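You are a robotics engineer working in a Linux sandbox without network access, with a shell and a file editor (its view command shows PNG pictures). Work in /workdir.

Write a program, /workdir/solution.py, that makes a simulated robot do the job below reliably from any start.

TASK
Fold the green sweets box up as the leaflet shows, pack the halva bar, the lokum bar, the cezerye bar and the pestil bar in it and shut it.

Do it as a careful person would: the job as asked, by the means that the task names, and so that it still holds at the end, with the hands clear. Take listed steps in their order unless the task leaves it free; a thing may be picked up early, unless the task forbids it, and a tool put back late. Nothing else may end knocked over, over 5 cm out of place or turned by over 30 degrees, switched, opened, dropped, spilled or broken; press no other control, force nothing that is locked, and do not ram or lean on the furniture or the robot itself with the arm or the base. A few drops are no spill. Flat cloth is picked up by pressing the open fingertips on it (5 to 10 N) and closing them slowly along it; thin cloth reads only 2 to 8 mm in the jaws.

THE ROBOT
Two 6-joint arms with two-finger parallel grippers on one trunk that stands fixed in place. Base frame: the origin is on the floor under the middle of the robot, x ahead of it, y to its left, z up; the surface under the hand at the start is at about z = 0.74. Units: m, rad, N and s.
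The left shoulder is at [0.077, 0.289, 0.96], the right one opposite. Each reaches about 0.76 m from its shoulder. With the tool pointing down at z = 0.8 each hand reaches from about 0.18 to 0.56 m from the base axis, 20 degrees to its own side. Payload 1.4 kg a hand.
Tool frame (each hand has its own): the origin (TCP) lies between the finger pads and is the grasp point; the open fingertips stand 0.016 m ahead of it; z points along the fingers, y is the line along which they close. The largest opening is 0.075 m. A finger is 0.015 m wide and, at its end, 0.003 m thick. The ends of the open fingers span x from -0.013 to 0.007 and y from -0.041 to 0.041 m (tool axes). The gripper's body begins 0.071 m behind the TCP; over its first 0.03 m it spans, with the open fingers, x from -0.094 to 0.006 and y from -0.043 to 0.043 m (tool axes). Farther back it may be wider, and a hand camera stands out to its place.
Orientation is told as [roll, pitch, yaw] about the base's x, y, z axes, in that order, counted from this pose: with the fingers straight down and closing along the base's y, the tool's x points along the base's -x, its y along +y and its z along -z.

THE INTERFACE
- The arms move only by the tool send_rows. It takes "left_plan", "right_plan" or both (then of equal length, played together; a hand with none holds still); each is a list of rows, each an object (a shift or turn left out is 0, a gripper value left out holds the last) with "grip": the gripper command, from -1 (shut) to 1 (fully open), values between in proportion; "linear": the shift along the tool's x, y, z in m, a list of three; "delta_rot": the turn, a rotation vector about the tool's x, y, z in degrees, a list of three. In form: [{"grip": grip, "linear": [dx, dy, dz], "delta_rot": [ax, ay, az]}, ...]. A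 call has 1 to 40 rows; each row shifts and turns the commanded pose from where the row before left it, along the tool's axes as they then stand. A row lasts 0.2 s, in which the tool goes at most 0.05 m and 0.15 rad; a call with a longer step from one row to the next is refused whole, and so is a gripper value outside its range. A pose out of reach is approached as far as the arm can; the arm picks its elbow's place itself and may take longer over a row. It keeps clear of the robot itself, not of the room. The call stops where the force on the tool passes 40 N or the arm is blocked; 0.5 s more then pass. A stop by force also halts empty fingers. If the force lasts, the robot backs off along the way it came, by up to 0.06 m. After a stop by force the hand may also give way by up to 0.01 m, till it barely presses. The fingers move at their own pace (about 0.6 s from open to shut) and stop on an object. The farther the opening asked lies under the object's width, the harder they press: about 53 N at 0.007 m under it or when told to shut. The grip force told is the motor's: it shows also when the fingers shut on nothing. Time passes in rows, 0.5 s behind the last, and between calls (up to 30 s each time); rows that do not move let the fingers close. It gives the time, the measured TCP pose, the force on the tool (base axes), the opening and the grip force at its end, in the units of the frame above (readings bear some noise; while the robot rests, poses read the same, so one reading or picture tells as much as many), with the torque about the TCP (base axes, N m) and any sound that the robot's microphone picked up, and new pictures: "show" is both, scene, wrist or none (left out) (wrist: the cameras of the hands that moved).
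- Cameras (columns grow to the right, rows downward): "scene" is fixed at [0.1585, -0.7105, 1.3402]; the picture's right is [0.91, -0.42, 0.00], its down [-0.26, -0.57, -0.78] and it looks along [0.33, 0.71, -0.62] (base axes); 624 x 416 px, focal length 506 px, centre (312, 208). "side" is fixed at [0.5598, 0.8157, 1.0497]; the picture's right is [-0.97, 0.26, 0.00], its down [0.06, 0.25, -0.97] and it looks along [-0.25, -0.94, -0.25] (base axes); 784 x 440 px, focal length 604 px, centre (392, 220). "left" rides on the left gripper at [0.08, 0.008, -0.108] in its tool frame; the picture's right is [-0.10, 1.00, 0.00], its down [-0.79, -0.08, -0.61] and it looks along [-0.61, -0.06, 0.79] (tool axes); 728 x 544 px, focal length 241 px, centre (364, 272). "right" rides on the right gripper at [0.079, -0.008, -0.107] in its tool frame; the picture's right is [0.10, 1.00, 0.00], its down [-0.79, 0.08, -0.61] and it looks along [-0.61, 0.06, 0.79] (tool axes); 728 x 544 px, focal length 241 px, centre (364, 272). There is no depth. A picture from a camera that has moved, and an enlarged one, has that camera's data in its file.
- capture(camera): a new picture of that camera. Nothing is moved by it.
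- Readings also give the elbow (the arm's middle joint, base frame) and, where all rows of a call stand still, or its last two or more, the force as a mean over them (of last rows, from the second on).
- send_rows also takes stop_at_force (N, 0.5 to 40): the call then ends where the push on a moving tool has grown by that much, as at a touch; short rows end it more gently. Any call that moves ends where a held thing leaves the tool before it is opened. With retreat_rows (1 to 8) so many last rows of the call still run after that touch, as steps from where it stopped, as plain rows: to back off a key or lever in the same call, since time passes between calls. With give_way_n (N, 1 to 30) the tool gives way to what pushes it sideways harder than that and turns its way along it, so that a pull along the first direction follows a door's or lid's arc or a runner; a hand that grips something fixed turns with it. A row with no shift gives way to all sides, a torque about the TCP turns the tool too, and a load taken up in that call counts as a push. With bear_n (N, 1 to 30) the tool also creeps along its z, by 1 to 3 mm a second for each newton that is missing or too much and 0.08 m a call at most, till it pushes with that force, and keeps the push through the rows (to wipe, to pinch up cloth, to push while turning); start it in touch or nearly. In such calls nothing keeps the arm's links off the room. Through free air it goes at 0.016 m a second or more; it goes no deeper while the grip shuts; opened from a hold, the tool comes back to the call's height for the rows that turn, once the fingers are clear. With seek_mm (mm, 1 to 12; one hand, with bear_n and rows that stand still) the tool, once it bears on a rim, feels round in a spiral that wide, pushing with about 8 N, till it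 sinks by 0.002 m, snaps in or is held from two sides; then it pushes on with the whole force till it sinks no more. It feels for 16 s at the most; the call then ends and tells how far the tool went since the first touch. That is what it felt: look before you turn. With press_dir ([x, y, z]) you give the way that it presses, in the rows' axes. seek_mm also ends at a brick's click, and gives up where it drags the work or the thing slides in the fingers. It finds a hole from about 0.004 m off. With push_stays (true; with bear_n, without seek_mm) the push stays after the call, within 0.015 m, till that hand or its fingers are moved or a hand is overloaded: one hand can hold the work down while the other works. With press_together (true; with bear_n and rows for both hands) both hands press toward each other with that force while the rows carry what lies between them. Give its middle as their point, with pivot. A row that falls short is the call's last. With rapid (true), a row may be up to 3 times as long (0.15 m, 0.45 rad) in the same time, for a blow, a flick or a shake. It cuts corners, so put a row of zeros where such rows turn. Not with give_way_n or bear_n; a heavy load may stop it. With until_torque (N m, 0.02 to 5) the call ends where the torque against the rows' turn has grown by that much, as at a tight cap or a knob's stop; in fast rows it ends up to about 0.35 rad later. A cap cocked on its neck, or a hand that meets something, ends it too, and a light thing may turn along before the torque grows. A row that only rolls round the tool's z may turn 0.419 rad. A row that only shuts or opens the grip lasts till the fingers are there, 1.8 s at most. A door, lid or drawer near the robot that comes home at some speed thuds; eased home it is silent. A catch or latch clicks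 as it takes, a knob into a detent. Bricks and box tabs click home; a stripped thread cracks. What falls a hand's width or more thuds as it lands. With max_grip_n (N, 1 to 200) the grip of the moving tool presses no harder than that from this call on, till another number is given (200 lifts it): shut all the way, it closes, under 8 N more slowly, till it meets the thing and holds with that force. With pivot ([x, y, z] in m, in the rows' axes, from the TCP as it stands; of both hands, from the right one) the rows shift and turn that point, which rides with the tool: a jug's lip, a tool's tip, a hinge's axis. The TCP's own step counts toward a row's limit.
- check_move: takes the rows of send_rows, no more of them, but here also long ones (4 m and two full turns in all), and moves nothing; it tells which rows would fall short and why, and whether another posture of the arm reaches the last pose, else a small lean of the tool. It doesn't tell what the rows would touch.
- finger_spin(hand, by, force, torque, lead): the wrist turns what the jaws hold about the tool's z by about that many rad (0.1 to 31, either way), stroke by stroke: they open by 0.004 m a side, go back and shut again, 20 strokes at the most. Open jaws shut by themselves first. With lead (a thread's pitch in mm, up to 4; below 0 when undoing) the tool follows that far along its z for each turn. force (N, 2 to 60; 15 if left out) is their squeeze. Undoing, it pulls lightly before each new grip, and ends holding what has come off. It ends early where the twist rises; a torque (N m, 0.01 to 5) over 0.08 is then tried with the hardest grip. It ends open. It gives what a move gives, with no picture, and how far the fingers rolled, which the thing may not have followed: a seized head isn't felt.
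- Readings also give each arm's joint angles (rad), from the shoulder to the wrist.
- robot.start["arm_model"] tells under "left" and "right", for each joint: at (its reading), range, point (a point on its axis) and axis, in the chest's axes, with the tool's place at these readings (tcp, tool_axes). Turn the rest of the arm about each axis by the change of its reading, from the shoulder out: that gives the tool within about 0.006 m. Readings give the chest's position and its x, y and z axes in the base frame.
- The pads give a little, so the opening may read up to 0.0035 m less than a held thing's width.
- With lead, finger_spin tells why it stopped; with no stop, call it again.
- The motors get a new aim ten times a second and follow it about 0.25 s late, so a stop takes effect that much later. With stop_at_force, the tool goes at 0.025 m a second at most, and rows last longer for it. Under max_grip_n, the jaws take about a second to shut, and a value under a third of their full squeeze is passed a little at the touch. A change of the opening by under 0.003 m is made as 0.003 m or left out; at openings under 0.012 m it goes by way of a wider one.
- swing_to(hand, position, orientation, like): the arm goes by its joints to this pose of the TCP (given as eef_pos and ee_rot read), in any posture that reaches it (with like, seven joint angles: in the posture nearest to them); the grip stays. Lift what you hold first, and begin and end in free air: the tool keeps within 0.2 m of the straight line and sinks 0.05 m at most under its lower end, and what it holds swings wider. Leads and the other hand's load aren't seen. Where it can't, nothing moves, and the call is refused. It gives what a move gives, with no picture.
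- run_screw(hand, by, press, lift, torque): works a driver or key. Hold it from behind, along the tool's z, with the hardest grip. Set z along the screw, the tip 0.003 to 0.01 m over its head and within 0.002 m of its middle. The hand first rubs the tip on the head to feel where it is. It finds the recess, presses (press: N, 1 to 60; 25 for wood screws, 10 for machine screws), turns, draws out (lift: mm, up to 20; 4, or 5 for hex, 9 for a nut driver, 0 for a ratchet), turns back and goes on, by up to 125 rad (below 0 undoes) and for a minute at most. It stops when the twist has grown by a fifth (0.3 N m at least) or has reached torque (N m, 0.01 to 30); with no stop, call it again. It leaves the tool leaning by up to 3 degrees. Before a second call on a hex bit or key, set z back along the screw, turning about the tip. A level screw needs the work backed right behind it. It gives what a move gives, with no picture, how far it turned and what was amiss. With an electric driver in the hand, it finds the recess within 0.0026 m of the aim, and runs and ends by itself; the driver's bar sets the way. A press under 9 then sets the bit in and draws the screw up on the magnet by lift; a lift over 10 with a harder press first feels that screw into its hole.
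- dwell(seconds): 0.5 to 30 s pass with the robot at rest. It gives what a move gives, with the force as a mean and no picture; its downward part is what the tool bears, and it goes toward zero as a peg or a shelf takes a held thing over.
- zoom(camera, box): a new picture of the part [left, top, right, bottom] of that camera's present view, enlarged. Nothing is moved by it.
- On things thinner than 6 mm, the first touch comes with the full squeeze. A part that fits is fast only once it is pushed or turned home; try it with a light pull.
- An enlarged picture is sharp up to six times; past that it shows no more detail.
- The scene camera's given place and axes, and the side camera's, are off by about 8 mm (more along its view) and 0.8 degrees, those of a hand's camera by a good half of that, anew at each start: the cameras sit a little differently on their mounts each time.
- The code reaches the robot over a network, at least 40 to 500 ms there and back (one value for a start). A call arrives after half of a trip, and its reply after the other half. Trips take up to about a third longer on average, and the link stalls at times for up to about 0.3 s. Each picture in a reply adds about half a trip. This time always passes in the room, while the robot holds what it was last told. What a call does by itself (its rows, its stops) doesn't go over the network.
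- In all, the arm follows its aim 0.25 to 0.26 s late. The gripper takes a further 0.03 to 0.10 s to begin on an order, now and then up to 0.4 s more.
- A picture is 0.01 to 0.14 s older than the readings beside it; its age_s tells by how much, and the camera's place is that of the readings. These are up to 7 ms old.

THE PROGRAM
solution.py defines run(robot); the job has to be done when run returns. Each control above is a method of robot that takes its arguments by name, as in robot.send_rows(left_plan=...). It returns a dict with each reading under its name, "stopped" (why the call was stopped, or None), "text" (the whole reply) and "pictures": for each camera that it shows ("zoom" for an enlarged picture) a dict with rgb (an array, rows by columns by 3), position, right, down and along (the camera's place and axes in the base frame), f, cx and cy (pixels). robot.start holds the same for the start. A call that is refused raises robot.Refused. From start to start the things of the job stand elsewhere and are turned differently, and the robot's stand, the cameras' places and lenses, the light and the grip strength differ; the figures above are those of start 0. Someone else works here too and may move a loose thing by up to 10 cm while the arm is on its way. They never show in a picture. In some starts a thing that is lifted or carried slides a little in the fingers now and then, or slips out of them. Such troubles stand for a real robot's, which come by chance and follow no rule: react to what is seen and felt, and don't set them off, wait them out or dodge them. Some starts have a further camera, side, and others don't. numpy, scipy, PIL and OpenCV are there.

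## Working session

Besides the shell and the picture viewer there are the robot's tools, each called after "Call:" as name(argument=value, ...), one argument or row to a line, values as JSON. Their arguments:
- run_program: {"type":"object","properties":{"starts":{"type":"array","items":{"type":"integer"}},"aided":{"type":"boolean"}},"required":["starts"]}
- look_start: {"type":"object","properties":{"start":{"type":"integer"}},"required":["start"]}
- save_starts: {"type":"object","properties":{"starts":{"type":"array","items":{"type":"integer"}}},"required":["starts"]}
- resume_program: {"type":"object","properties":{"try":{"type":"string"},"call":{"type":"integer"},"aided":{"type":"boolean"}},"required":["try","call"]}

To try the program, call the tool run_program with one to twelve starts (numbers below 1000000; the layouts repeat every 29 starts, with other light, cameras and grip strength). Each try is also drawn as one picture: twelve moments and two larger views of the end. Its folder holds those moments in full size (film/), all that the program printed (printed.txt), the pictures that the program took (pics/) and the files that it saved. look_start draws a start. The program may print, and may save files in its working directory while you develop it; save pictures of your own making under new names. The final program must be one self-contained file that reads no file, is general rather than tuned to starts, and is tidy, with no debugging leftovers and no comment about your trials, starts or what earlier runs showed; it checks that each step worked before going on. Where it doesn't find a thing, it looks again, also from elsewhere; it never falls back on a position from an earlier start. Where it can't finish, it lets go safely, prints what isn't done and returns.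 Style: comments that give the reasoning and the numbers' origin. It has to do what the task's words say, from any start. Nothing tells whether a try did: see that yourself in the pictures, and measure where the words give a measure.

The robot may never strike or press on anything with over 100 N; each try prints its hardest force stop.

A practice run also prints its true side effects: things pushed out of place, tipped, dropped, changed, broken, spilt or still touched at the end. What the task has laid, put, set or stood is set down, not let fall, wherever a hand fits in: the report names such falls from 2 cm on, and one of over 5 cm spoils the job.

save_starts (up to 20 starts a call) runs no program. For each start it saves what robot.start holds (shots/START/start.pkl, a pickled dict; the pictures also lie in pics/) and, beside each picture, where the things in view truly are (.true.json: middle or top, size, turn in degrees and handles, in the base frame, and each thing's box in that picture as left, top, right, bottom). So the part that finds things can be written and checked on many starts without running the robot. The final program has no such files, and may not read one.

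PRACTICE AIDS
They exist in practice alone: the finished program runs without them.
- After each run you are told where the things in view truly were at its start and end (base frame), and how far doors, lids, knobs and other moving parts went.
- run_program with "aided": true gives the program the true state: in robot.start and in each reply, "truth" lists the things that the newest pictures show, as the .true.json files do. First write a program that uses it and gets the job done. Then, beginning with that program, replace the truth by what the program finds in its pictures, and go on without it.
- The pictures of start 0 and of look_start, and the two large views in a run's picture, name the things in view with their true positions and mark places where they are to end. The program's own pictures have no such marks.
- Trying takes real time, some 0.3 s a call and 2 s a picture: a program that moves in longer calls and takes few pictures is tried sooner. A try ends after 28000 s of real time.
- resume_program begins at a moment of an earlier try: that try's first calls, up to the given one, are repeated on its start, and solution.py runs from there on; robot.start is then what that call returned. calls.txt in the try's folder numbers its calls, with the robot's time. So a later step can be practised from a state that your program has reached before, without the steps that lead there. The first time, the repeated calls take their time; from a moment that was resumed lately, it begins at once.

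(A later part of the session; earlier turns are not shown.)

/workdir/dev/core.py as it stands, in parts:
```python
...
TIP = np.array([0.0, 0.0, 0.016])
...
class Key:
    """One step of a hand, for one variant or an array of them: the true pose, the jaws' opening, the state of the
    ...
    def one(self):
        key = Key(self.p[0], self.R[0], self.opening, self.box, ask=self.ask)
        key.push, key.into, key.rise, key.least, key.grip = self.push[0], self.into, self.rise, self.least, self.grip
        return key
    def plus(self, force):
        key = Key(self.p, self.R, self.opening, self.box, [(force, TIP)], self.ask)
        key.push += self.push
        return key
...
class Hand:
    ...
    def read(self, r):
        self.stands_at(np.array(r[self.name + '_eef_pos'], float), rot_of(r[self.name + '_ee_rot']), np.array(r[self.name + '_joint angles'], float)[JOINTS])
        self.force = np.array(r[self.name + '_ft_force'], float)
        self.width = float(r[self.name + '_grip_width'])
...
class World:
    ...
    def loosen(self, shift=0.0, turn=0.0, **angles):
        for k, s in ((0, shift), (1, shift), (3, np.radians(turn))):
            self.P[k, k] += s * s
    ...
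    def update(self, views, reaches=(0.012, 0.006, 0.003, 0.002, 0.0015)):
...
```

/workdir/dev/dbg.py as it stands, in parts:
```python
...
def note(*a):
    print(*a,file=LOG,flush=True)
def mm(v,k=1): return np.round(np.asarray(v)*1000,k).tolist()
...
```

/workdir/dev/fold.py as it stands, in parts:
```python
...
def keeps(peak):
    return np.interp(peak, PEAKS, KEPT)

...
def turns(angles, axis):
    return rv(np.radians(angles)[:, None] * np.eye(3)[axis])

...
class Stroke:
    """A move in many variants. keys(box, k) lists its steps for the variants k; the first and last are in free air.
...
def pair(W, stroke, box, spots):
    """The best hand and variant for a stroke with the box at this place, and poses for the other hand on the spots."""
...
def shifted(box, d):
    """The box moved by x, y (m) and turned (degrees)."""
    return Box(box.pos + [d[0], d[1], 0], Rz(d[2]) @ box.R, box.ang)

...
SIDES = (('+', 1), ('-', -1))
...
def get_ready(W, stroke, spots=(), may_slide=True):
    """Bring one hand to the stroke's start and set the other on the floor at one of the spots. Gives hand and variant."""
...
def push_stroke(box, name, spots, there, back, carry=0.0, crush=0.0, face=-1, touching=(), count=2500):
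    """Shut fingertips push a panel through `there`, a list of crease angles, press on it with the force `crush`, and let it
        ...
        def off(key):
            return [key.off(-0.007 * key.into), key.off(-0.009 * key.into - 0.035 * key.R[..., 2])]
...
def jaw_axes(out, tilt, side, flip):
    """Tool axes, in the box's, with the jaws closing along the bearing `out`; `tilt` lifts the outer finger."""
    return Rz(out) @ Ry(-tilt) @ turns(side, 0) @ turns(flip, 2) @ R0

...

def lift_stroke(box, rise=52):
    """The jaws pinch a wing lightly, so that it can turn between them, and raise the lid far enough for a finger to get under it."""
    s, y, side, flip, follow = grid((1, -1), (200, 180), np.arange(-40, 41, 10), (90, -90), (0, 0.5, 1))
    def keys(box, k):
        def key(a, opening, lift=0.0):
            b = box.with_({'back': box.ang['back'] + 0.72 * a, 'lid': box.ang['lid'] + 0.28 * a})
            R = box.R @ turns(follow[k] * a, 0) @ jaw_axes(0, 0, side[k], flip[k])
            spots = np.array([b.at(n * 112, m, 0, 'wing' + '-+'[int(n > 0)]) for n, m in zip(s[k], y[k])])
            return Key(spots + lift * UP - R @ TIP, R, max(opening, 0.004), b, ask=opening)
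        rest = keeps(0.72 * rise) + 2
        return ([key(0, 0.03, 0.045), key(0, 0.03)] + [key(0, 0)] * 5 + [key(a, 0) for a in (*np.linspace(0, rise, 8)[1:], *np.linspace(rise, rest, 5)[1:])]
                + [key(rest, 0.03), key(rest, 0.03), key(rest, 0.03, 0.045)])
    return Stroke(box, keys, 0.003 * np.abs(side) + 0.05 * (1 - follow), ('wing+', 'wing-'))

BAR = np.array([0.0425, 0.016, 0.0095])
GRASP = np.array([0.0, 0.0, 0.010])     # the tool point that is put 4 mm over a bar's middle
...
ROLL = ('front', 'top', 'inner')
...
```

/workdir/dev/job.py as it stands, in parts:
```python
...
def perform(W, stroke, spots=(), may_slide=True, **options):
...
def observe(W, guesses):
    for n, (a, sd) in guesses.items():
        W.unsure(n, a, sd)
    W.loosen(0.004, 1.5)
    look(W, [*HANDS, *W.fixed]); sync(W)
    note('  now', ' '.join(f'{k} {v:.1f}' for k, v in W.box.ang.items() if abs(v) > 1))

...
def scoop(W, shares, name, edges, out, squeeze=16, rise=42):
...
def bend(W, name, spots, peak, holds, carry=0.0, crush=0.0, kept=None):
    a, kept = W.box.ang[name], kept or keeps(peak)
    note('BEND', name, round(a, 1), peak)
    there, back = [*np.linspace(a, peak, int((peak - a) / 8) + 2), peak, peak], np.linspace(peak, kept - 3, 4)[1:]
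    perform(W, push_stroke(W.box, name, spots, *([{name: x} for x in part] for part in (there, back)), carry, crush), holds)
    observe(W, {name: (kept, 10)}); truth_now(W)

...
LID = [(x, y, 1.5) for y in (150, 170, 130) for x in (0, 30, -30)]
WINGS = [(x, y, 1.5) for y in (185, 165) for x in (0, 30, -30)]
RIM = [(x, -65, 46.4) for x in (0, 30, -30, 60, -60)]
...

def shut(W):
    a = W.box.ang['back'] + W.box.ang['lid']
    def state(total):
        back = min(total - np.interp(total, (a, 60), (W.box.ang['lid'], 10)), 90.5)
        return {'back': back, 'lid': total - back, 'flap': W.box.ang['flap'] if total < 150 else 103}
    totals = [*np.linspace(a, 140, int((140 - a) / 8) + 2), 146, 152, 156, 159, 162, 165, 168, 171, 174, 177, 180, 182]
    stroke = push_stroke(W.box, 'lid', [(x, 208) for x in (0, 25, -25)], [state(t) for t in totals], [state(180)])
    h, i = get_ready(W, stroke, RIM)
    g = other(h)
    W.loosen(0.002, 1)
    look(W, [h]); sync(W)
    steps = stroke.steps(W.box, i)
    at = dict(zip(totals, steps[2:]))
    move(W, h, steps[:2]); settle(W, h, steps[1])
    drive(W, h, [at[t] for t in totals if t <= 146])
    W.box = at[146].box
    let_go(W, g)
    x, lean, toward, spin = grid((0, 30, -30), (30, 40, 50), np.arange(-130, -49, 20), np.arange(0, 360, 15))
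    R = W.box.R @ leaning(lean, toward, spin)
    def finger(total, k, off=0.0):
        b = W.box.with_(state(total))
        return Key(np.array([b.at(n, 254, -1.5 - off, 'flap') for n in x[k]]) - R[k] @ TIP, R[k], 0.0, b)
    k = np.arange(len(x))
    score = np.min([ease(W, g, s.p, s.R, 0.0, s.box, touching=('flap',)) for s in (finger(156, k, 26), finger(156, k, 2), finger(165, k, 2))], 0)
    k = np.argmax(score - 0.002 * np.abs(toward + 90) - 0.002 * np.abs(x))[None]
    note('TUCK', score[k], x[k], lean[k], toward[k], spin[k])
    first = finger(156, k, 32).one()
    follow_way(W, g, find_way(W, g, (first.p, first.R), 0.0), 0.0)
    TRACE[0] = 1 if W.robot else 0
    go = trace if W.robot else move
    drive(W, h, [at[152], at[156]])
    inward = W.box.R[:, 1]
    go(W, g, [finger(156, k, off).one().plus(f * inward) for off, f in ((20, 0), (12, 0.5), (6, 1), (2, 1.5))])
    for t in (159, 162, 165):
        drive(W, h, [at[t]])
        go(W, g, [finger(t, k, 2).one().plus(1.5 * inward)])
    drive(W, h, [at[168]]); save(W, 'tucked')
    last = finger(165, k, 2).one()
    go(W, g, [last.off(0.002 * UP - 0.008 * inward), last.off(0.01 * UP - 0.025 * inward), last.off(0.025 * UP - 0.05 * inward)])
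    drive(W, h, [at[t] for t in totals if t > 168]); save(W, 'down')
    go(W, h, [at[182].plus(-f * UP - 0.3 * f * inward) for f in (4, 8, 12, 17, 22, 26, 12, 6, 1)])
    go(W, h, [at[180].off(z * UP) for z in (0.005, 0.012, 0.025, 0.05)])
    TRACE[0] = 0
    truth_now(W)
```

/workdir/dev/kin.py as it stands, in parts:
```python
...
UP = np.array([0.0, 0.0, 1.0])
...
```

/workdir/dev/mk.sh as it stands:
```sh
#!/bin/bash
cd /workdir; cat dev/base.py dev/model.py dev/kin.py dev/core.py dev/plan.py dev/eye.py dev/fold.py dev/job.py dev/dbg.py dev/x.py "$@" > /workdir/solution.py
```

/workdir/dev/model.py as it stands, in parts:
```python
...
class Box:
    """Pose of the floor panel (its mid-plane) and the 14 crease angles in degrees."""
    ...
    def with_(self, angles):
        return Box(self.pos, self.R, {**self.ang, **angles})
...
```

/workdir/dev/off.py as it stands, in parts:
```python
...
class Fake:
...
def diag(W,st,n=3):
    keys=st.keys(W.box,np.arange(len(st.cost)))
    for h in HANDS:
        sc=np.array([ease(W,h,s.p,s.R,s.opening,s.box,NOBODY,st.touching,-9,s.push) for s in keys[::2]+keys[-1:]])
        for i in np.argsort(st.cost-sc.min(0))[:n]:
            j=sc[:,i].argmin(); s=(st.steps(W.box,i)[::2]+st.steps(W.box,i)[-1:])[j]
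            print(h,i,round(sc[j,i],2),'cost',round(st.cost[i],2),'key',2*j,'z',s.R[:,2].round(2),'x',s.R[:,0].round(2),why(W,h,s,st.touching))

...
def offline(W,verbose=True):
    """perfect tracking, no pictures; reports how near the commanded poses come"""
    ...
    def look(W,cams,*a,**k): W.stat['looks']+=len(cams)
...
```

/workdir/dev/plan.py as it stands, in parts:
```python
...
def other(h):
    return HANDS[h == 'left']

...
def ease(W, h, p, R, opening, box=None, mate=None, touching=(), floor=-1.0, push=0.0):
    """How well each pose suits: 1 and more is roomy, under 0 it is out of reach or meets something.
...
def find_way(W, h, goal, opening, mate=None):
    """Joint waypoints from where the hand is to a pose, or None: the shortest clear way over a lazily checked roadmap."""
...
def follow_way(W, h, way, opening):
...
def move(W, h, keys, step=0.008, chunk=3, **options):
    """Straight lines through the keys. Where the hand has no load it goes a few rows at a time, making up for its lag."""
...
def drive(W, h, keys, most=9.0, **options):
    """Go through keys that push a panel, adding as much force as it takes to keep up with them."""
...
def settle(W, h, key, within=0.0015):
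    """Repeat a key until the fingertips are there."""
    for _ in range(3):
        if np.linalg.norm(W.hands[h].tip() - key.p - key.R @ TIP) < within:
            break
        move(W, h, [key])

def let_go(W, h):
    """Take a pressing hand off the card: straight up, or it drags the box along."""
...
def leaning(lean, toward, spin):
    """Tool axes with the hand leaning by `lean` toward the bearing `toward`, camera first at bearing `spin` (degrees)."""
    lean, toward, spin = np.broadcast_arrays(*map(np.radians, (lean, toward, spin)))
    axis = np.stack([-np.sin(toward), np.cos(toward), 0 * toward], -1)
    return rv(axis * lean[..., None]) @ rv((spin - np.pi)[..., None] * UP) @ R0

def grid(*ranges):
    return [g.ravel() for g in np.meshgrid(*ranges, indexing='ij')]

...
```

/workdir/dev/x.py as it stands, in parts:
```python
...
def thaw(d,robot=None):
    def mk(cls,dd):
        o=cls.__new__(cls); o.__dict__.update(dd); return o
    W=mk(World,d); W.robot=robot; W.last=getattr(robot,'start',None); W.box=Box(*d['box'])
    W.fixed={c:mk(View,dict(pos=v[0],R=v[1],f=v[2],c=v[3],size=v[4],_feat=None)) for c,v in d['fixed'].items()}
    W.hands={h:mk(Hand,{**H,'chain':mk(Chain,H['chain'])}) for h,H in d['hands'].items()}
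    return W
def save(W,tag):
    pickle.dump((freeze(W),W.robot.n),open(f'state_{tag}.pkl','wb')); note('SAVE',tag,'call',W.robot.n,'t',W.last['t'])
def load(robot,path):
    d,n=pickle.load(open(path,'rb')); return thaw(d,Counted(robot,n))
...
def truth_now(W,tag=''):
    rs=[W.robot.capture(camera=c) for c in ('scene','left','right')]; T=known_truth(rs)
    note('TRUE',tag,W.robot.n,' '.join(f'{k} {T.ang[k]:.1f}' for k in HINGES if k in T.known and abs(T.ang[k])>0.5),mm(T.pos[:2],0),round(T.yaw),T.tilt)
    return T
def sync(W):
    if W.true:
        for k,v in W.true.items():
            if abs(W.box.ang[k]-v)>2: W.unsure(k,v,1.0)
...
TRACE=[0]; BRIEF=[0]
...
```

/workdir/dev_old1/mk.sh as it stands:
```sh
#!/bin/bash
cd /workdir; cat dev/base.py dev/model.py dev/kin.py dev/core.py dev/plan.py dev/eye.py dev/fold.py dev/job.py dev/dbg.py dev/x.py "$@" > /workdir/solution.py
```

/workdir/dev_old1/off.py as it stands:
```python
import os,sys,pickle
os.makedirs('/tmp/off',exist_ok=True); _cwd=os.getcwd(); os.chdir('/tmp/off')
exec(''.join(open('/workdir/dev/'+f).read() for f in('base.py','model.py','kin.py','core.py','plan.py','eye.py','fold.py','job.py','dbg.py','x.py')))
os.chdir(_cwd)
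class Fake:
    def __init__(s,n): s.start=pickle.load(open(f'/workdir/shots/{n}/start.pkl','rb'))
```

View /workdir/runs/078_start20/film.png

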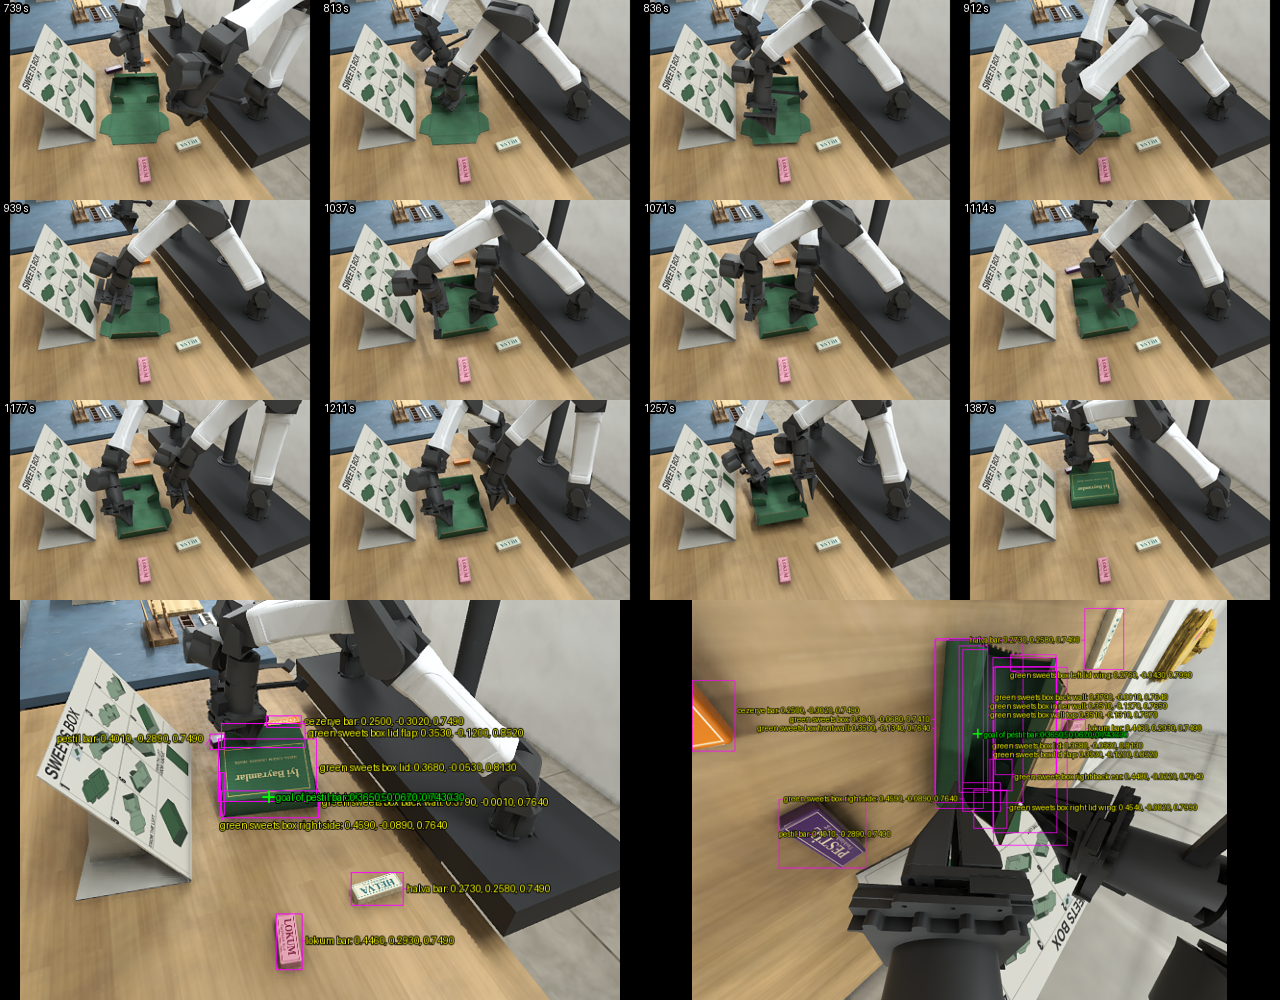

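```bash
cd /workdir; python3 - <<'E'
import re
s=open('dev/fold.py').read()
a=s.index('def lift_stroke'); b=s.index('BAR = np.array')
s=s[:a]+'''def lid_state(total):
    """How a bend spreads over the creases of the back wall and the lid: the back wall goes first."""
    lid = max(0.2 * total, total - 90)
    return {'back': total - lid, 'lid': lid}

def lift_stroke(box, rise=128):
    """The jaws pinch a wing lightly, so that it can turn between them, and take the lid over far enough to stay upright."""
    s, y, side, flip, follow = grid((1, -1), (200, 180), np.arange(-40, 41, 10), (90, -90), (0.35, 0.5, 0.65))
    upright = box.with_({'wing+': 90, 'wing-': 90})
    def keys(box, k):
        def key(a, opening, lift=0.0, out=0.0):
            b = Box(box.pos, box.R, {**upright.ang, **lid_state(a)})
            R = box.R @ turns(follow[k] * a, 0) @ jaw_axes(0, 0, side[k], flip[k])
            spots = np.array([b.at(n * 112, m, -out, 'wing' + '-+'[int(n > 0)]) for n, m in zip(s[k], y[k])])
            return Key(spots - lift * R[..., 2] - R @ TIP, R, max(opening, 0.004), b, ask=opening)
        rest = keeps(lid_state(rise)['back']) + keeps(lid_state(rise)['lid']) + 4
        return ([key(0, 0.046, 0.045, 8), key(0, 0.046, 0, 8)] + [key(0, 0, 0, out) for out in (8, 4, 0, 0, 0)]
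                + [key(a, 0) for a in (*np.linspace(0, rise, 14)[1:], *np.linspace(rise, rest, 6)[1:])]
                + [key(rest, 0.046, 0, 8)] * 2 + [key(rest, 0.046, 0.04, 8)])
    return Stroke(box, keys, 0.002 * np.abs(side) + 0.3 * (0.65 - follow), ('wing+', 'wing-'))

'''+s[b:]
open('dev/fold.py','w').write(s)
s=open('dev/job.py').read()
a=s.index('def shut(W)')
s=s[:a]+'''def shut(W):
    a = W.box.ang['back'] + W.box.ang['lid']
    def state(total):
        lid = max(W.box.ang['lid'], total - 90.5)
        return {'back': total - lid, 'lid': lid, 'wing+': 90, 'wing-': 90}
    totals = [*np.linspace(a, 140, int((140 - a) / 8) + 2), 146, 152, 158, 163, 168, 172, 176, 180, 183]
    stroke = push_stroke(W.box, 'lid', [(x, 162) for x in (0, 25, -25)], [state(t) for t in totals], [state(180)])
    early = push_stroke(W.box, 'lid', [(x, 162) for x in (0, 25, -25)], [state(t) for t in totals if t <= 140], [state(140)])
    h, i = get_ready(W, stroke, RIM)
    g = other(h)
    W.loosen(0.002, 1)
    look(W, [h]); sync(W)
    steps = stroke.steps(W.box, i)
    at = dict(zip(totals, steps[2:]))
    move(W, h, steps[:2]); settle(W, h, steps[1])
    TRACE[0] = 2 if W.robot else 0
    go = trace if W.robot else move
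    drive(W, h, [at[t] for t in totals if t <= 146])
    W.box = at[146].box
    let_go(W, g)
    x, lean, toward, spin = grid((0, 30, -30), (30, 40, 50), np.arange(-130, -49, 20), np.arange(0, 360, 15))
    R_all = leaning(lean, toward, spin)
    def finger(k, y, z=58, total=163):
        R = W.box.R @ R_all[k]
        return Key(np.array([W.box.at(n, y, z) for n in x[k]]) - R @ TIP, R, 0.0, W.box.with_(state(total)))
    k = np.arange(len(x))
    score = np.min([ease(W, g, s.p, s.R, 0.0, s.box, touching=('flap', 'lid') + ROLL) for s in (finger(k, -85), finger(k, -56))], 0)
    k = np.argmax(score - 0.002 * np.abs(toward + 90) - 0.002 * np.abs(x))[None]
    note('TUCK', score[k], x[k], lean[k], toward[k], spin[k])
    first = finger(k, -90, 62).one()
    follow_way(W, g, find_way(W, g, (first.p, first.R), 0.0), 0.0)
    observe(W, {'back': (90, 2), 'lid': (56, 6)})
    at = dict(zip(totals, stroke.steps(W.box, i)[2:]))
    TRACE[0] = 1 if W.robot else 0
    drive(W, h, [at[t] for t in (152, 158, 163)], most=5)
    go(W, h, [at[163].plus(f * at[163].into) for f in (5, 7)])
    inward = W.box.R[:, 1]
    go(W, g, [finger(k, y).one().plus(f * inward) for y, f in ((-80, 0), (-70, 0.5), (-64, 1), (-59, 2), (-55, 3))])
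    go(W, h, [at[t].plus(7 * at[t].into) for t in (168, 172)]); save(W, 'tucked')
    go(W, g, [finger(k, y, z).one() for y, z in ((-64, 58), (-80, 64), (-110, 85))])
    drive(W, h, [at[t] for t in (176, 180, 183)], most=12); save(W, 'down')
    go(W, h, [at[183].plus(-f * UP - 0.2 * f * inward) for f in (8, 14, 20, 26, 12, 6, 1)])
    go(W, h, [at[180].off(z * UP) for z in (0.005, 0.012, 0.025, 0.05, 0.09)])
    TRACE[0] = 0
    truth_now(W)
'''
s=s.replace("    early = push_stroke(W.box, 'lid', [(x, 162) for x in (0, 25, -25)], [state(t) for t in totals if t <= 140], [state(140)])\n","")
open('dev/job.py','w').write(s)
E
cat > dev/e50.py <<'E'
def run2(robot):
    W=load(robot,'/workdir/runs/078_start20/state_flap.pkl') if not isinstance(robot,World) else robot
    BRIEF[0]='y'
    W.loosen(0.01,3)
    observe(W,{'flap':(78,5)})
    if W is not robot:
        T=truth_now(W)
        if min(T.ang[n] for n in ROLL if n in T.known)<75: return
    bend(W,'flap',[(x,262) for x in (0,30,-30,55,-55)],160,LID,4); save(W,'flap')
    for t,s in SIDES:
        scoop(W,{'wing'+t:1},'wing'+t,[(s*129.1,y) for y in (185,170,200)],90-90*s)
        for n in range(3):
            TRACE[0]=3*(n==0)*(W is not robot)
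            if W.box.ang['wing'+t]<54: bend(W,'wing'+t,[(s*120,y) for y in (185,170,200)],118,WINGS,4)
        TRACE[0]=0; save(W,'wing'+t)
    TRACE[0]=3*(W is not robot)
    perform(W,lift_stroke(W.box),[(x,y,1.5) for y in (-30,0) for x in (0,40,-40)],max_grip_n=8); TRACE[0]=0
    observe(W,{'back':(48,6),'lid':(16,5)}); truth_now(W); save(W,'lifted')
    shut(W)
E
cat /tmp/t.py; cat > /tmp/t.py <<'E'
exec(open('/workdir/dev/off.py').read())
exec(open('/workdir/dev/e50.py').read())
W=offline(thaw(pickle.load(open('/workdir/runs/078_start20/state_flap.pkl','rb'))[0]))
t=time.time(); run2(W); print(W.stat,time.time()-t)
E
python3 /tmp/t.py
```

```text
exec(open('/workdir/dev/off.py').read())
exec(open('/workdir/dev/e49.py').read())
W=offline(thaw(pickle.load(open('/workdir/runs/063_start20/state_pressed.pkl','rb'))[0]))
_fw=find_way
def find_way(W,h,goal,opening,mate=None):
    r=_fw(W,h,goal,opening,mate)
    if r is None:
        H=W.hands[h]; print('NOWAY',h,H.load is NO_LOAD,[ease(W,h,p[None],R[None],opening) for p,R in (H.true(H.aim),goal)],H.chain.ik(*goal)[0].round(2),H.aim.round(2),mm(goal[0]),mm(W.box.pos),W.box.yaw)
    return r
t=time.time(); run2(W); print(W.stat,time.time()-t)
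  now front 90.1 top 85.8 inner 94.3 flap 78.0 side+ 89.7 fear+ 89.9 bear+ 80.9 side- 88.4 fear- 89.5 bear- 75.3
BEND flap 78 160
READY left 2053 1.04
  now front 90.1 top 85.8 inner 94.3 flap 93.0 side+ 89.7 fear+ 89.9 bear+ 80.9 side- 88.4 fear- 89.5 bear- 75.3
SCOOP wing+
READY left 29 0.66
  now front 90.1 top 85.8 inner 94.3 flap 93.0 side+ 89.7 fear+ 89.9 bear+ 80.9 wing+ 13.6 side- 88.4 fear- 89.5 bear- 75.3
BEND wing+ 13.6 118
SLIDE 0.38 [ 0.002 -0.    38.648]
READY right 63 1.19
READY left 1179 0.83
  now front 90.1 top 85.8 inner 94.3 flap 93.0 side+ 89.7 fear+ 89.9 bear+ 80.9 wing+ 64.6 side- 88.4 fear- 89.5 bear- 75.3
SCOOP wing-
SLIDE -9 [  0.017  -0.005 -19.536]
READY right 81 1.18
READY left 10 1.07
  now front 90.1 top 85.8 inner 94.3 flap 93.0 side+ 89.7 fear+ 89.9 bear+ 80.9 wing+ 64.6 side- 88.4 fear- 89.5 bear- 75.3 wing- 13.6
BEND wing- 13.6 118
READY right 988 0.69
  now front 90.1 top 85.8 inner 94.3 flap 93.0 side+ 89.7 fear+ 89.9 bear+ 80.9 wing+ 64.6 side- 88.4 fear- 89.5 bear- 75.3 wing- 64.6Traceback (most recent call last):
  File "/tmp/t.py", line 4, in <module>
    t=time.time(); run2(W); print(W.stat,time.time()-t)
                   ~~~~^^^
  File "<string>", line 17, in run2
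  File "<string>", line 1368, in perform
  File "<string>", line 1164, in get_ready
  File "<string>", line 1158, in choose
Trouble: out of reach
```

```bash
cd /workdir; cat > /tmp/t2.py <<'E'
exec(open('/workdir/dev/off.py').read())
W=offline(thaw(pickle.load(open('/workdir/runs/078_start20/state_flap.pkl','rb'))[0]))
W.box.ang.update({'flap':93,'wing+':64,'wing-':64}); print(mm(W.box.pos),W.box.yaw)
for rise in (128,110,95):
  st=lift_stroke(W.box,rise); print(rise,(st.bound>0.15).sum(),len(st.bound))
  diag(W,st,4)
  print(pair(W,st,W.box,[(x,y,1.5) for y in (-30,0) for x in (0,40,-40)])[:3],pair(W,st,W.box,RIM)[:3])
E
python3 /tmp/t2.py
```

```text
[357.5, -66.4, 743.5] -18.476808075116484
128 9 216
left 172 -0.88 cost 0.11 key 22 z [ 0.08  0.25 -0.97] x [0.31 0.92 0.26] flap0:-0.88#30 wing-0:0.67#30
left 183 -0.91 cost 0.11 key 16 z [ 0.13  0.39 -0.91] x [0.29 0.86 0.41] flap0:-0.91#30 room0:0.44#3
left 112 -0.94 cost 0.12 key 14 z [-0.   -0.01 -1.  ] x [ 0.32  0.95 -0.01] flap0:-0.94#21 room0:2.30#3
left 123 -0.94 cost 0.13 key 22 z [ 0.06  0.19 -0.98] x [0.31 0.93 0.2 ] flap0:-0.94#21 room0:1.33#3
right 43 -0.57 cost 0.11 key 18 z [ 0.32  0.95 -0.02] x [-0.01 -0.02 -1.  ] flap0:-0.57#14 room0:-0.20#3
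right 102 -0.52 cost 0.17 key 20 z [ 0.31  0.94 -0.17] x [-0.05 -0.16 -0.99] flap0:-0.52#22 room0:0.59#3
right 193 -0.78 cost 0.06 key 18 z [ 0.3   0.89 -0.36] x [-0.11 -0.34 -0.93] flap0:-0.78#63 room0:0.67#2
right 145 -0.76 cost 0.08 key 18 z [ 0.31  0.93 -0.19] x [-0.06 -0.18 -0.98] flap0:-0.76#54 room0:-0.34#3
(-9, None, None) (-9, None, None)
110 34 216
left 189 -0.79 cost 0.09 key 18 z [ 0.18  0.55 -0.81] x [0.26 0.77 0.58] room0:-0.79#3 flap0:-0.45#30
left 173 -0.84 cost 0.06 key 18 z [ 0.19  0.56 -0.81] x [0.26 0.77 0.59] room0:-0.84#3 flap0:-0.40#30
left 124 -0.88 cost 0.08 key 18 z [ 0.16  0.49 -0.86] x [0.27 0.81 0.51] flap0:-0.88#21 room0:-0.66#3
left 167 -0.89 cost 0.08 key 20 z [ 0.13  0.39 -0.91] x [0.29 0.86 0.41] flap0:-0.89#30 room0:0.45#3
right 97 0.68 cost 0.11 key 16 z [ 0.3  0.9 -0.3] x [-0.1  -0.29 -0.95] top0:0.68#101 front0:0.69#101
right 194 0.14 cost 0.02 key 18 z [ 0.31  0.92 -0.24] x [-0.08 -0.23 -0.97] flap0:0.14#62 room0:0.69#3
right 210 0.05 cost 0.17 key 2 z [ 0.2   0.61 -0.77] x [-0.24 -0.73 -0.64] side-0:0.05#101 wing-0:1.91#70
right 102 0.05 cost 0.17 key 2 z [ 0.2   0.61 -0.77] x [-0.24 -0.73 -0.64] side+0:0.05#101 wing+0:1.91#30
(-9, None, None) (-9, None, None)
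95 56 216
left 189 0.15 cost 0.09 key 18 z [ 0.16  0.48 -0.86] x [0.27 0.82 0.51] room0:0.15#3 flap0:0.50#30
left 173 0.11 cost 0.06 key 18 z [ 0.14  0.43 -0.89] x [0.28 0.85 0.45] flap0:0.11#30 room0:0.48#3
left 184 -0.14 cost 0.06 key 18 z [ 0.18  0.53 -0.83] x [0.26 0.79 0.56] room0:-0.14#3 room1:0.60#3
left 178 -0.22 cost 0.08 key 18 z [ 0.13  0.38 -0.91] x [0.29 0.87 0.4 ] flap0:-0.22#30 wing-0:0.64#70
right 194 0.75 cost 0.02 key 18 z [ 0.29  0.87 -0.39] x [-0.12 -0.37 -0.92] flap0:0.75#62 room0:1.66#2
right 205 0.68 cost 0.11 key 20 z [ 0.3  0.9 -0.3] x [-0.09 -0.28 -0.95] top0:0.68#101 front0:0.69#101
right 97 0.68 cost 0.11 key 20 z [ 0.3  0.9 -0.3] x [-0.09 -0.28 -0.95] top0:0.68#101 front0:0.69#101
right 146 0.45 cost 0.04 key 18 z [ 0.31  0.92 -0.22] x [-0.07 -0.21 -0.97] flap0:0.45#54 top0:1.16#101
(np.float64(0.2657888920581768), 'right', np.int64(97)) (np.float64(0.44617377948153164), 'right', np.int64(97))
```

```bash
cd /workdir; sed -i 's/def lift_stroke(box, rise=128)/def lift_stroke(box, rise=90)/; s/(90, -90), (0.35, 0.5, 0.65))/(90, -90), (0.45, 0.6, 0.75))/; s/0.3 \* (0.65 - follow)/0.3 * (0.75 - follow)/' dev/fold.py; cat > /tmp/t2.py <<'E'
exec(open('/workdir/dev/off.py').read())
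W=offline(thaw(pickle.load(open('/workdir/runs/078_start20/state_flap.pkl','rb'))[0]))
W.box.ang.update({'flap':93,'wing+':64,'wing-':64}); print(mm(W.box.pos),W.box.yaw)
for yaw in (0,18):
  W.box=shifted(W.box,(0,0,yaw))
  W.box.ang.update(back=0,lid=0)
  for rise in (90,80,70):
    st=lift_stroke(W.box,rise); print(rise,(st.bound>0.15).sum(),len(st.bound),pair(W,st,W.box,[(x,y,1.5) for y in (-30,0) for x in (0,40,-40)])[:3],pair(W,st,W.box,RIM)[:3])
  for a in (25,38,50,68):
    W.box.ang.update(back=a*0.85,lid=a*0.15)
    def state(total):
        lid = max(W.box.ang['lid'], total - 90.5)
        return {'back': total - lid, 'lid': lid, 'wing+': 90, 'wing-': 90}
    for end in (130,183):
      totals=np.linspace(a,end,16); out=[]
      for y in (165,185,205,220):
        st=push_stroke(W.box, 'lid', [(x, y) for x in (0, 25, -25)], [state(t) for t in totals], [state(end-3)])
        out.append((round(float(pair(W,st,W.box,())[0]),2),round(float(st.cost.min()),2)))
      print(a,end,out)
E
python3 /tmp/t2.py
```

```text
[357.5, -66.4, 743.5] -18.476808075116484
90 74 216 (np.float64(0.31555945145563), 'right', np.int64(96)) (np.float64(0.44617377948153164), 'right', np.int64(96))
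80 82 216 (np.float64(0.4150144262064571), 'right', np.int64(96)) (np.float64(0.44617377948153164), 'right', np.int64(96))
70 99 216 (np.float64(0.8917608243709269), 'left', np.int64(173)) (np.float64(1.0133287654227754), 'left', np.int64(173))
25 130 [(-9.0, 0.16), (-9.0, 0.16), (-0.37, 0.16), (-0.19, 0.16)]
25 183 [(-9.0, 0.16), (-9.0, 0.16), (-0.47, 0.16), (-0.17, 0.16)]
38 130 [(-5.72, 0.11), (0.07, 0.11), (0.08, 0.11), (0.07, 0.11)]
38 183 [(-0.0, 0.11), (0.11, 0.11), (0.05, 0.11), (-0.01, 0.11)]
50 130 [(0.04, 0.09), (0.38, 0.09), (0.38, 0.09), (0.38, 0.09)]
50 183 [(-0.27, 0.09), (0.34, 0.09), (0.36, 0.09), (0.36, 0.09)]
68 130 [(0.94, 0.05), (0.95, 0.05), (0.93, 0.05), (0.89, 0.05)]
68 183 [(0.91, 0.05), (0.93, 0.05), (0.92, 0.05), (0.88, 0.05)]
90 74 216 (-9, None, None) (-9, None, None)
80 82 216 (np.float64(0.2354704612064669), 'left', np.int64(172)) (np.float64(0.2354704612064669), 'left', np.int64(172))
70 99 216 (np.float64(0.6966657130458659), 'left', np.int64(178)) (np.float64(0.9395476729337282), 'left', np.int64(178))
25 130 [(-9.0, 0.16), (-9.0, 0.16), (-5.45, 0.16), (-0.09, 0.16)]
25 183 [(-9.0, 0.15), (-9.0, 0.15), (-0.65, 0.15), (-0.34, 0.15)]
38 130 [(-0.7, 0.12), (0.03, 0.12), (0.02, 0.12), (0.06, 0.12)]
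38 183 [(-0.24, 0.12), (0.07, 0.12), (0.01, 0.12), (-0.01, 0.12)]
50 130 [(0.34, 0.09), (0.54, 0.09), (0.51, 0.09), (0.5, 0.09)]
50 183 [(-0.03, 0.09), (0.45, 0.09), (0.55, 0.09), (0.52, 0.09)]
68 130 [(0.93, 0.05), (0.92, 0.05), (0.91, 0.05), (0.89, 0.05)]
68 183 [(0.9, 0.05), (0.9, 0.05), (0.92, 0.05), (0.88, 0.05)]
```

```bash
cd /workdir; python3 - <<'E'
s=open('dev/job.py').read()
s=s.replace("[(x, 162) for x in (0, 25, -25)]","[(x, 175) for x in (0, 25, -25)]")
s=s.replace("def shut(W):",'''def raise_lid(W):
    a = W.box.ang['back'] + W.box.ang['lid']
    def state(total):
        lid = max(W.box.ang['lid'], total - 90.5)
        return {'back': total - lid, 'lid': lid}
    there = [state(t) for t in np.linspace(a, 135, int((135 - a) / 8) + 2)]
    back = [{'back': b, 'lid': l} for b, l in ((80, 38), (66, 30), (54, 22), (45, 16))]
    perform(W, push_stroke(W.box, 'lid', [(x, 220) for x in (0, 25, -25)], there, back), RIM, may_slide=False)
    observe(W, {'back': (48, 6), 'lid': (20, 6)}); truth_now(W)

def shut(W):''')
s=s.replace("at[163].plus(f * at[163].into) for f in (5, 7)","at[163].plus(f * at[163].into) for f in (4, 5.5)").replace("at[t].plus(7 * at[t].into)","at[t].plus(5.5 * at[t].into)")
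open('dev/job.py','w').write(s)
s=open('dev/e50.py').read()
s=s.replace("lift_stroke(W.box),","lift_stroke(W.box,72),").replace("observe(W,{'back':(48,6),'lid':(16,5)}); truth_now(W); save(W,'lifted')","observe(W,{'back':(22,6),'lid':(4,5)}); truth_now(W); save(W,'lifted')\n    raise_lid(W); save(W,'raised')")
open('dev/e50.py','w').write(s)
E
python3 /tmp/t.py | cut -c1-150 | tail -22; dev/mk.sh dev/e50.py
```

```text
SLIDE 0.38 [ 0.002 -0.    38.648]
READY right 63 1.19
READY left 1179 0.83
  now front 90.1 top 85.8 inner 94.3 flap 93.0 side+ 89.7 fear+ 89.9 bear+ 80.9 wing+ 64.6 side- 88.4 fear- 89.5 bear- 75.3
SCOOP wing-
SLIDE -9 [  0.017  -0.005 -19.536]
READY right 81 1.18
READY left 10 1.07
  now front 90.1 top 85.8 inner 94.3 flap 93.0 side+ 89.7 fear+ 89.9 bear+ 80.9 wing+ 64.6 side- 88.4 fear- 89.5 bear- 75.3 wing- 13.6
BEND wing- 13.6 118
READY right 988 0.69
  now front 90.1 top 85.8 inner 94.3 flap 93.0 side+ 89.7 fear+ 89.9 bear+ 80.9 wing+ 64.6 side- 88.4 fear- 89.5 bear- 75.3 wing- 64.6
READY left 167 0.53
   NEAR left row 2 of 3 1.3 trunk 85.4
   NEAR left row 0 of 3 2.5 trunk 100.0
  now front 90.1 top 85.8 inner 94.3 back 22.0 lid 4.0 flap 93.0 side+ 89.7 fear+ 89.9 bear+ 80.9 wing+ 64.6 side- 88.4 fear- 89.5 bear- 75.3 wing- 64
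READY left 86 -0.08
  now front 90.1 top 85.8 inner 94.3 back 48.0 lid 20.0 flap 93.0 side+ 89.7 fear+ 89.9 bear+ 80.9 wing+ 64.6 side- 88.4 fear- 89.5 bear- 75.3 wing- 6
READY left 2358 0.48
TUCK [1.14812168] [0] [30] [-90] [285]
  now front 90.1 top 85.8 inner 94.3 back 90.0 lid 56.0 flap 93.0 side+ 89.7 fear+ 89.9 bear+ 80.9 wing+ 90.0 side- 88.4 fear- 89.5 bear- 75.3 wing- 9
{'calls': 246, 'rows': 1091, 'looks': 59, 'arm': np.float64(0.0013041282055213238), 'trunk': np.float64(0.012415963646012513)} 182.14256882667542
```

Call:
resume_program(
  try="078_start20",
  call=810,
  aided=true,
)

```text
start 20: the program ran to its end; ended at 1552 s after 601 calls; force stops 0; side effects: gb box lid is still touched; picture: runs/079_start20/film.png
truly, at the start (base frame, m): green sweets box middle [0.354, -0.071, 0.741], turned 0.0 degrees; halva bar middle [0.273, 0.258, 0.749], turned -1.0 degrees; green sweets box inside top [0.354, -0.069, 0.743], turned 0.0 degrees; lokum bar middle [0.446, 0.293, 0.749], turned 77.0 degrees; cezerye bar middle [0.25, -0.302, 0.749], turned -4.0 degrees; pestil bar middle [0.401, -0.289, 0.749], turned -174.0 degrees; green sweets box inner wall middle [0.354, -0.212, 0.741], turned to 0.0 degrees (shut 90.0, open 0.0); green sweets box wall top middle [0.354, -0.186, 0.741], turned to -0.0 degrees (shut 90.0, open 0.0); green sweets box front wall middle [0.354, -0.16, 0.741], turned to -0.0 degrees (shut 90.0, open 0.0); green sweets box left front ear middle [0.235, -0.163, 0.741], turned to -0.0 degrees (shut 90.0, open 0.0); green sweets box left lid wing middle [0.245, 0.105, 0.741], turned to 0.0 degrees (shut 90.0, open 0.0); green sweets box left back ear middle [0.235, 0.018, 0.741], turned to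 0.0 degrees (shut 90.0, open 0.0); green sweets box lid middle [0.354, 0.102, 0.741], turned to -0.0 degrees (shut 90.0, open 0.0); green sweets box back wall middle [0.354, 0.018, 0.741], turned to -0.0 degrees (shut 90.0, open 0.0); green sweets box right front ear middle [0.473, -0.163, 0.741], turned to -0.0 degrees (shut 90.0, open 0.0); green sweets box left side middle [0.235, -0.071, 0.741], turned to 0.0 degrees (shut 90.0, open 0.0)
truly, at the end (base frame, m): green sweets box middle [0.329, -0.195, 0.742], turned -11.0 degrees; halva bar middle [0.273, 0.258, 0.749], turned -1.0 degrees; green sweets box inside top [0.329, -0.194, 0.743], turned -11.0 degrees; lokum bar middle [0.446, 0.293, 0.749], turned 77.0 degrees; cezerye bar middle [0.25, -0.302, 0.749], turned -4.0 degrees; pestil bar middle [0.402, -0.297, 0.749], turned 180.0 degrees; green sweets box lid flap middle [0.348, -0.091, 0.901], turned to 93.0 degrees (shut 90.0, open 0.0); green sweets box lid middle [0.349, -0.089, 0.838], turned to 21.9 degrees (shut 90.0, open 0.0); green sweets box wall top middle [0.317, -0.258, 0.787], turned to 83.1 degrees (shut 90.0, open 0.0); green sweets box inner wall middle [0.317, -0.254, 0.765], turned to 95.9 degrees (shut 90.0, open 0.0); green sweets box right lid wing middle [0.443, -0.121, 0.845], turned to 66.4 degrees (shut 90.0, open 0.0); green sweets box front wall middle [0.316, -0.261, 0.764], turned to 89.4 degrees (shut 90.0, open 0.0); green sweets box back wall middle [0.343, -0.117, 0.761], turned to 53.2 degrees (shut 90.0, open 0.0); green sweets box right side middle [0.424, -0.214, 0.765], turned to 88.9 degrees (shut 90.0, open 0.0); green sweets box right back ear middle [0.411, -0.145, 0.765], turned to 86.3 degrees (shut 90.0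, open 0.0); green sweets box left back ear middle [0.271, -0.119, 0.765], turned to 86.8 degrees (shut 90.0, open 0.0)
truly, parts that move: green sweets box inner wall turns from 90 (shut) to 0 (open) degrees: 0 at the start, 0 to 118.8 on the way, 95.9 at the end; green sweets box wall top turns from 90 (shut) to 0 (open) degrees: -0 at the start, -0 to 87.4 on the way, 83.1 at the end; green sweets box front wall turns from 90 (shut) to 0 (open) degrees: -0 at the start, -0 to 90.9 on the way, 89.4 at the end; green sweets box left front ear turns from 90 (shut) to 0 (open) degrees: -0 at the start, -0 to 104.2 on the way, 89.6 at the end; green sweets box left lid wing turns from 90 (shut) to 0 (open) degrees: 0 at the start, 0 to 105.8 on the way, 46.2 at the end; green sweets box left back ear turns from 90 (shut) to 0 (open) degrees: 0 at the start, 0 to 90.9 on the way, 86.8 at the end; green sweets box lid turns from 90 (shut) to 0 (open) degrees: -0 at the start, -0.1 to 43.1 on the way, 21.9 at the end; green sweets box back wall turns from 90 (shut) to 0 (open) degrees: -0 at the start, -0.4 to 90.7 on the way, 53.2 at the end
```

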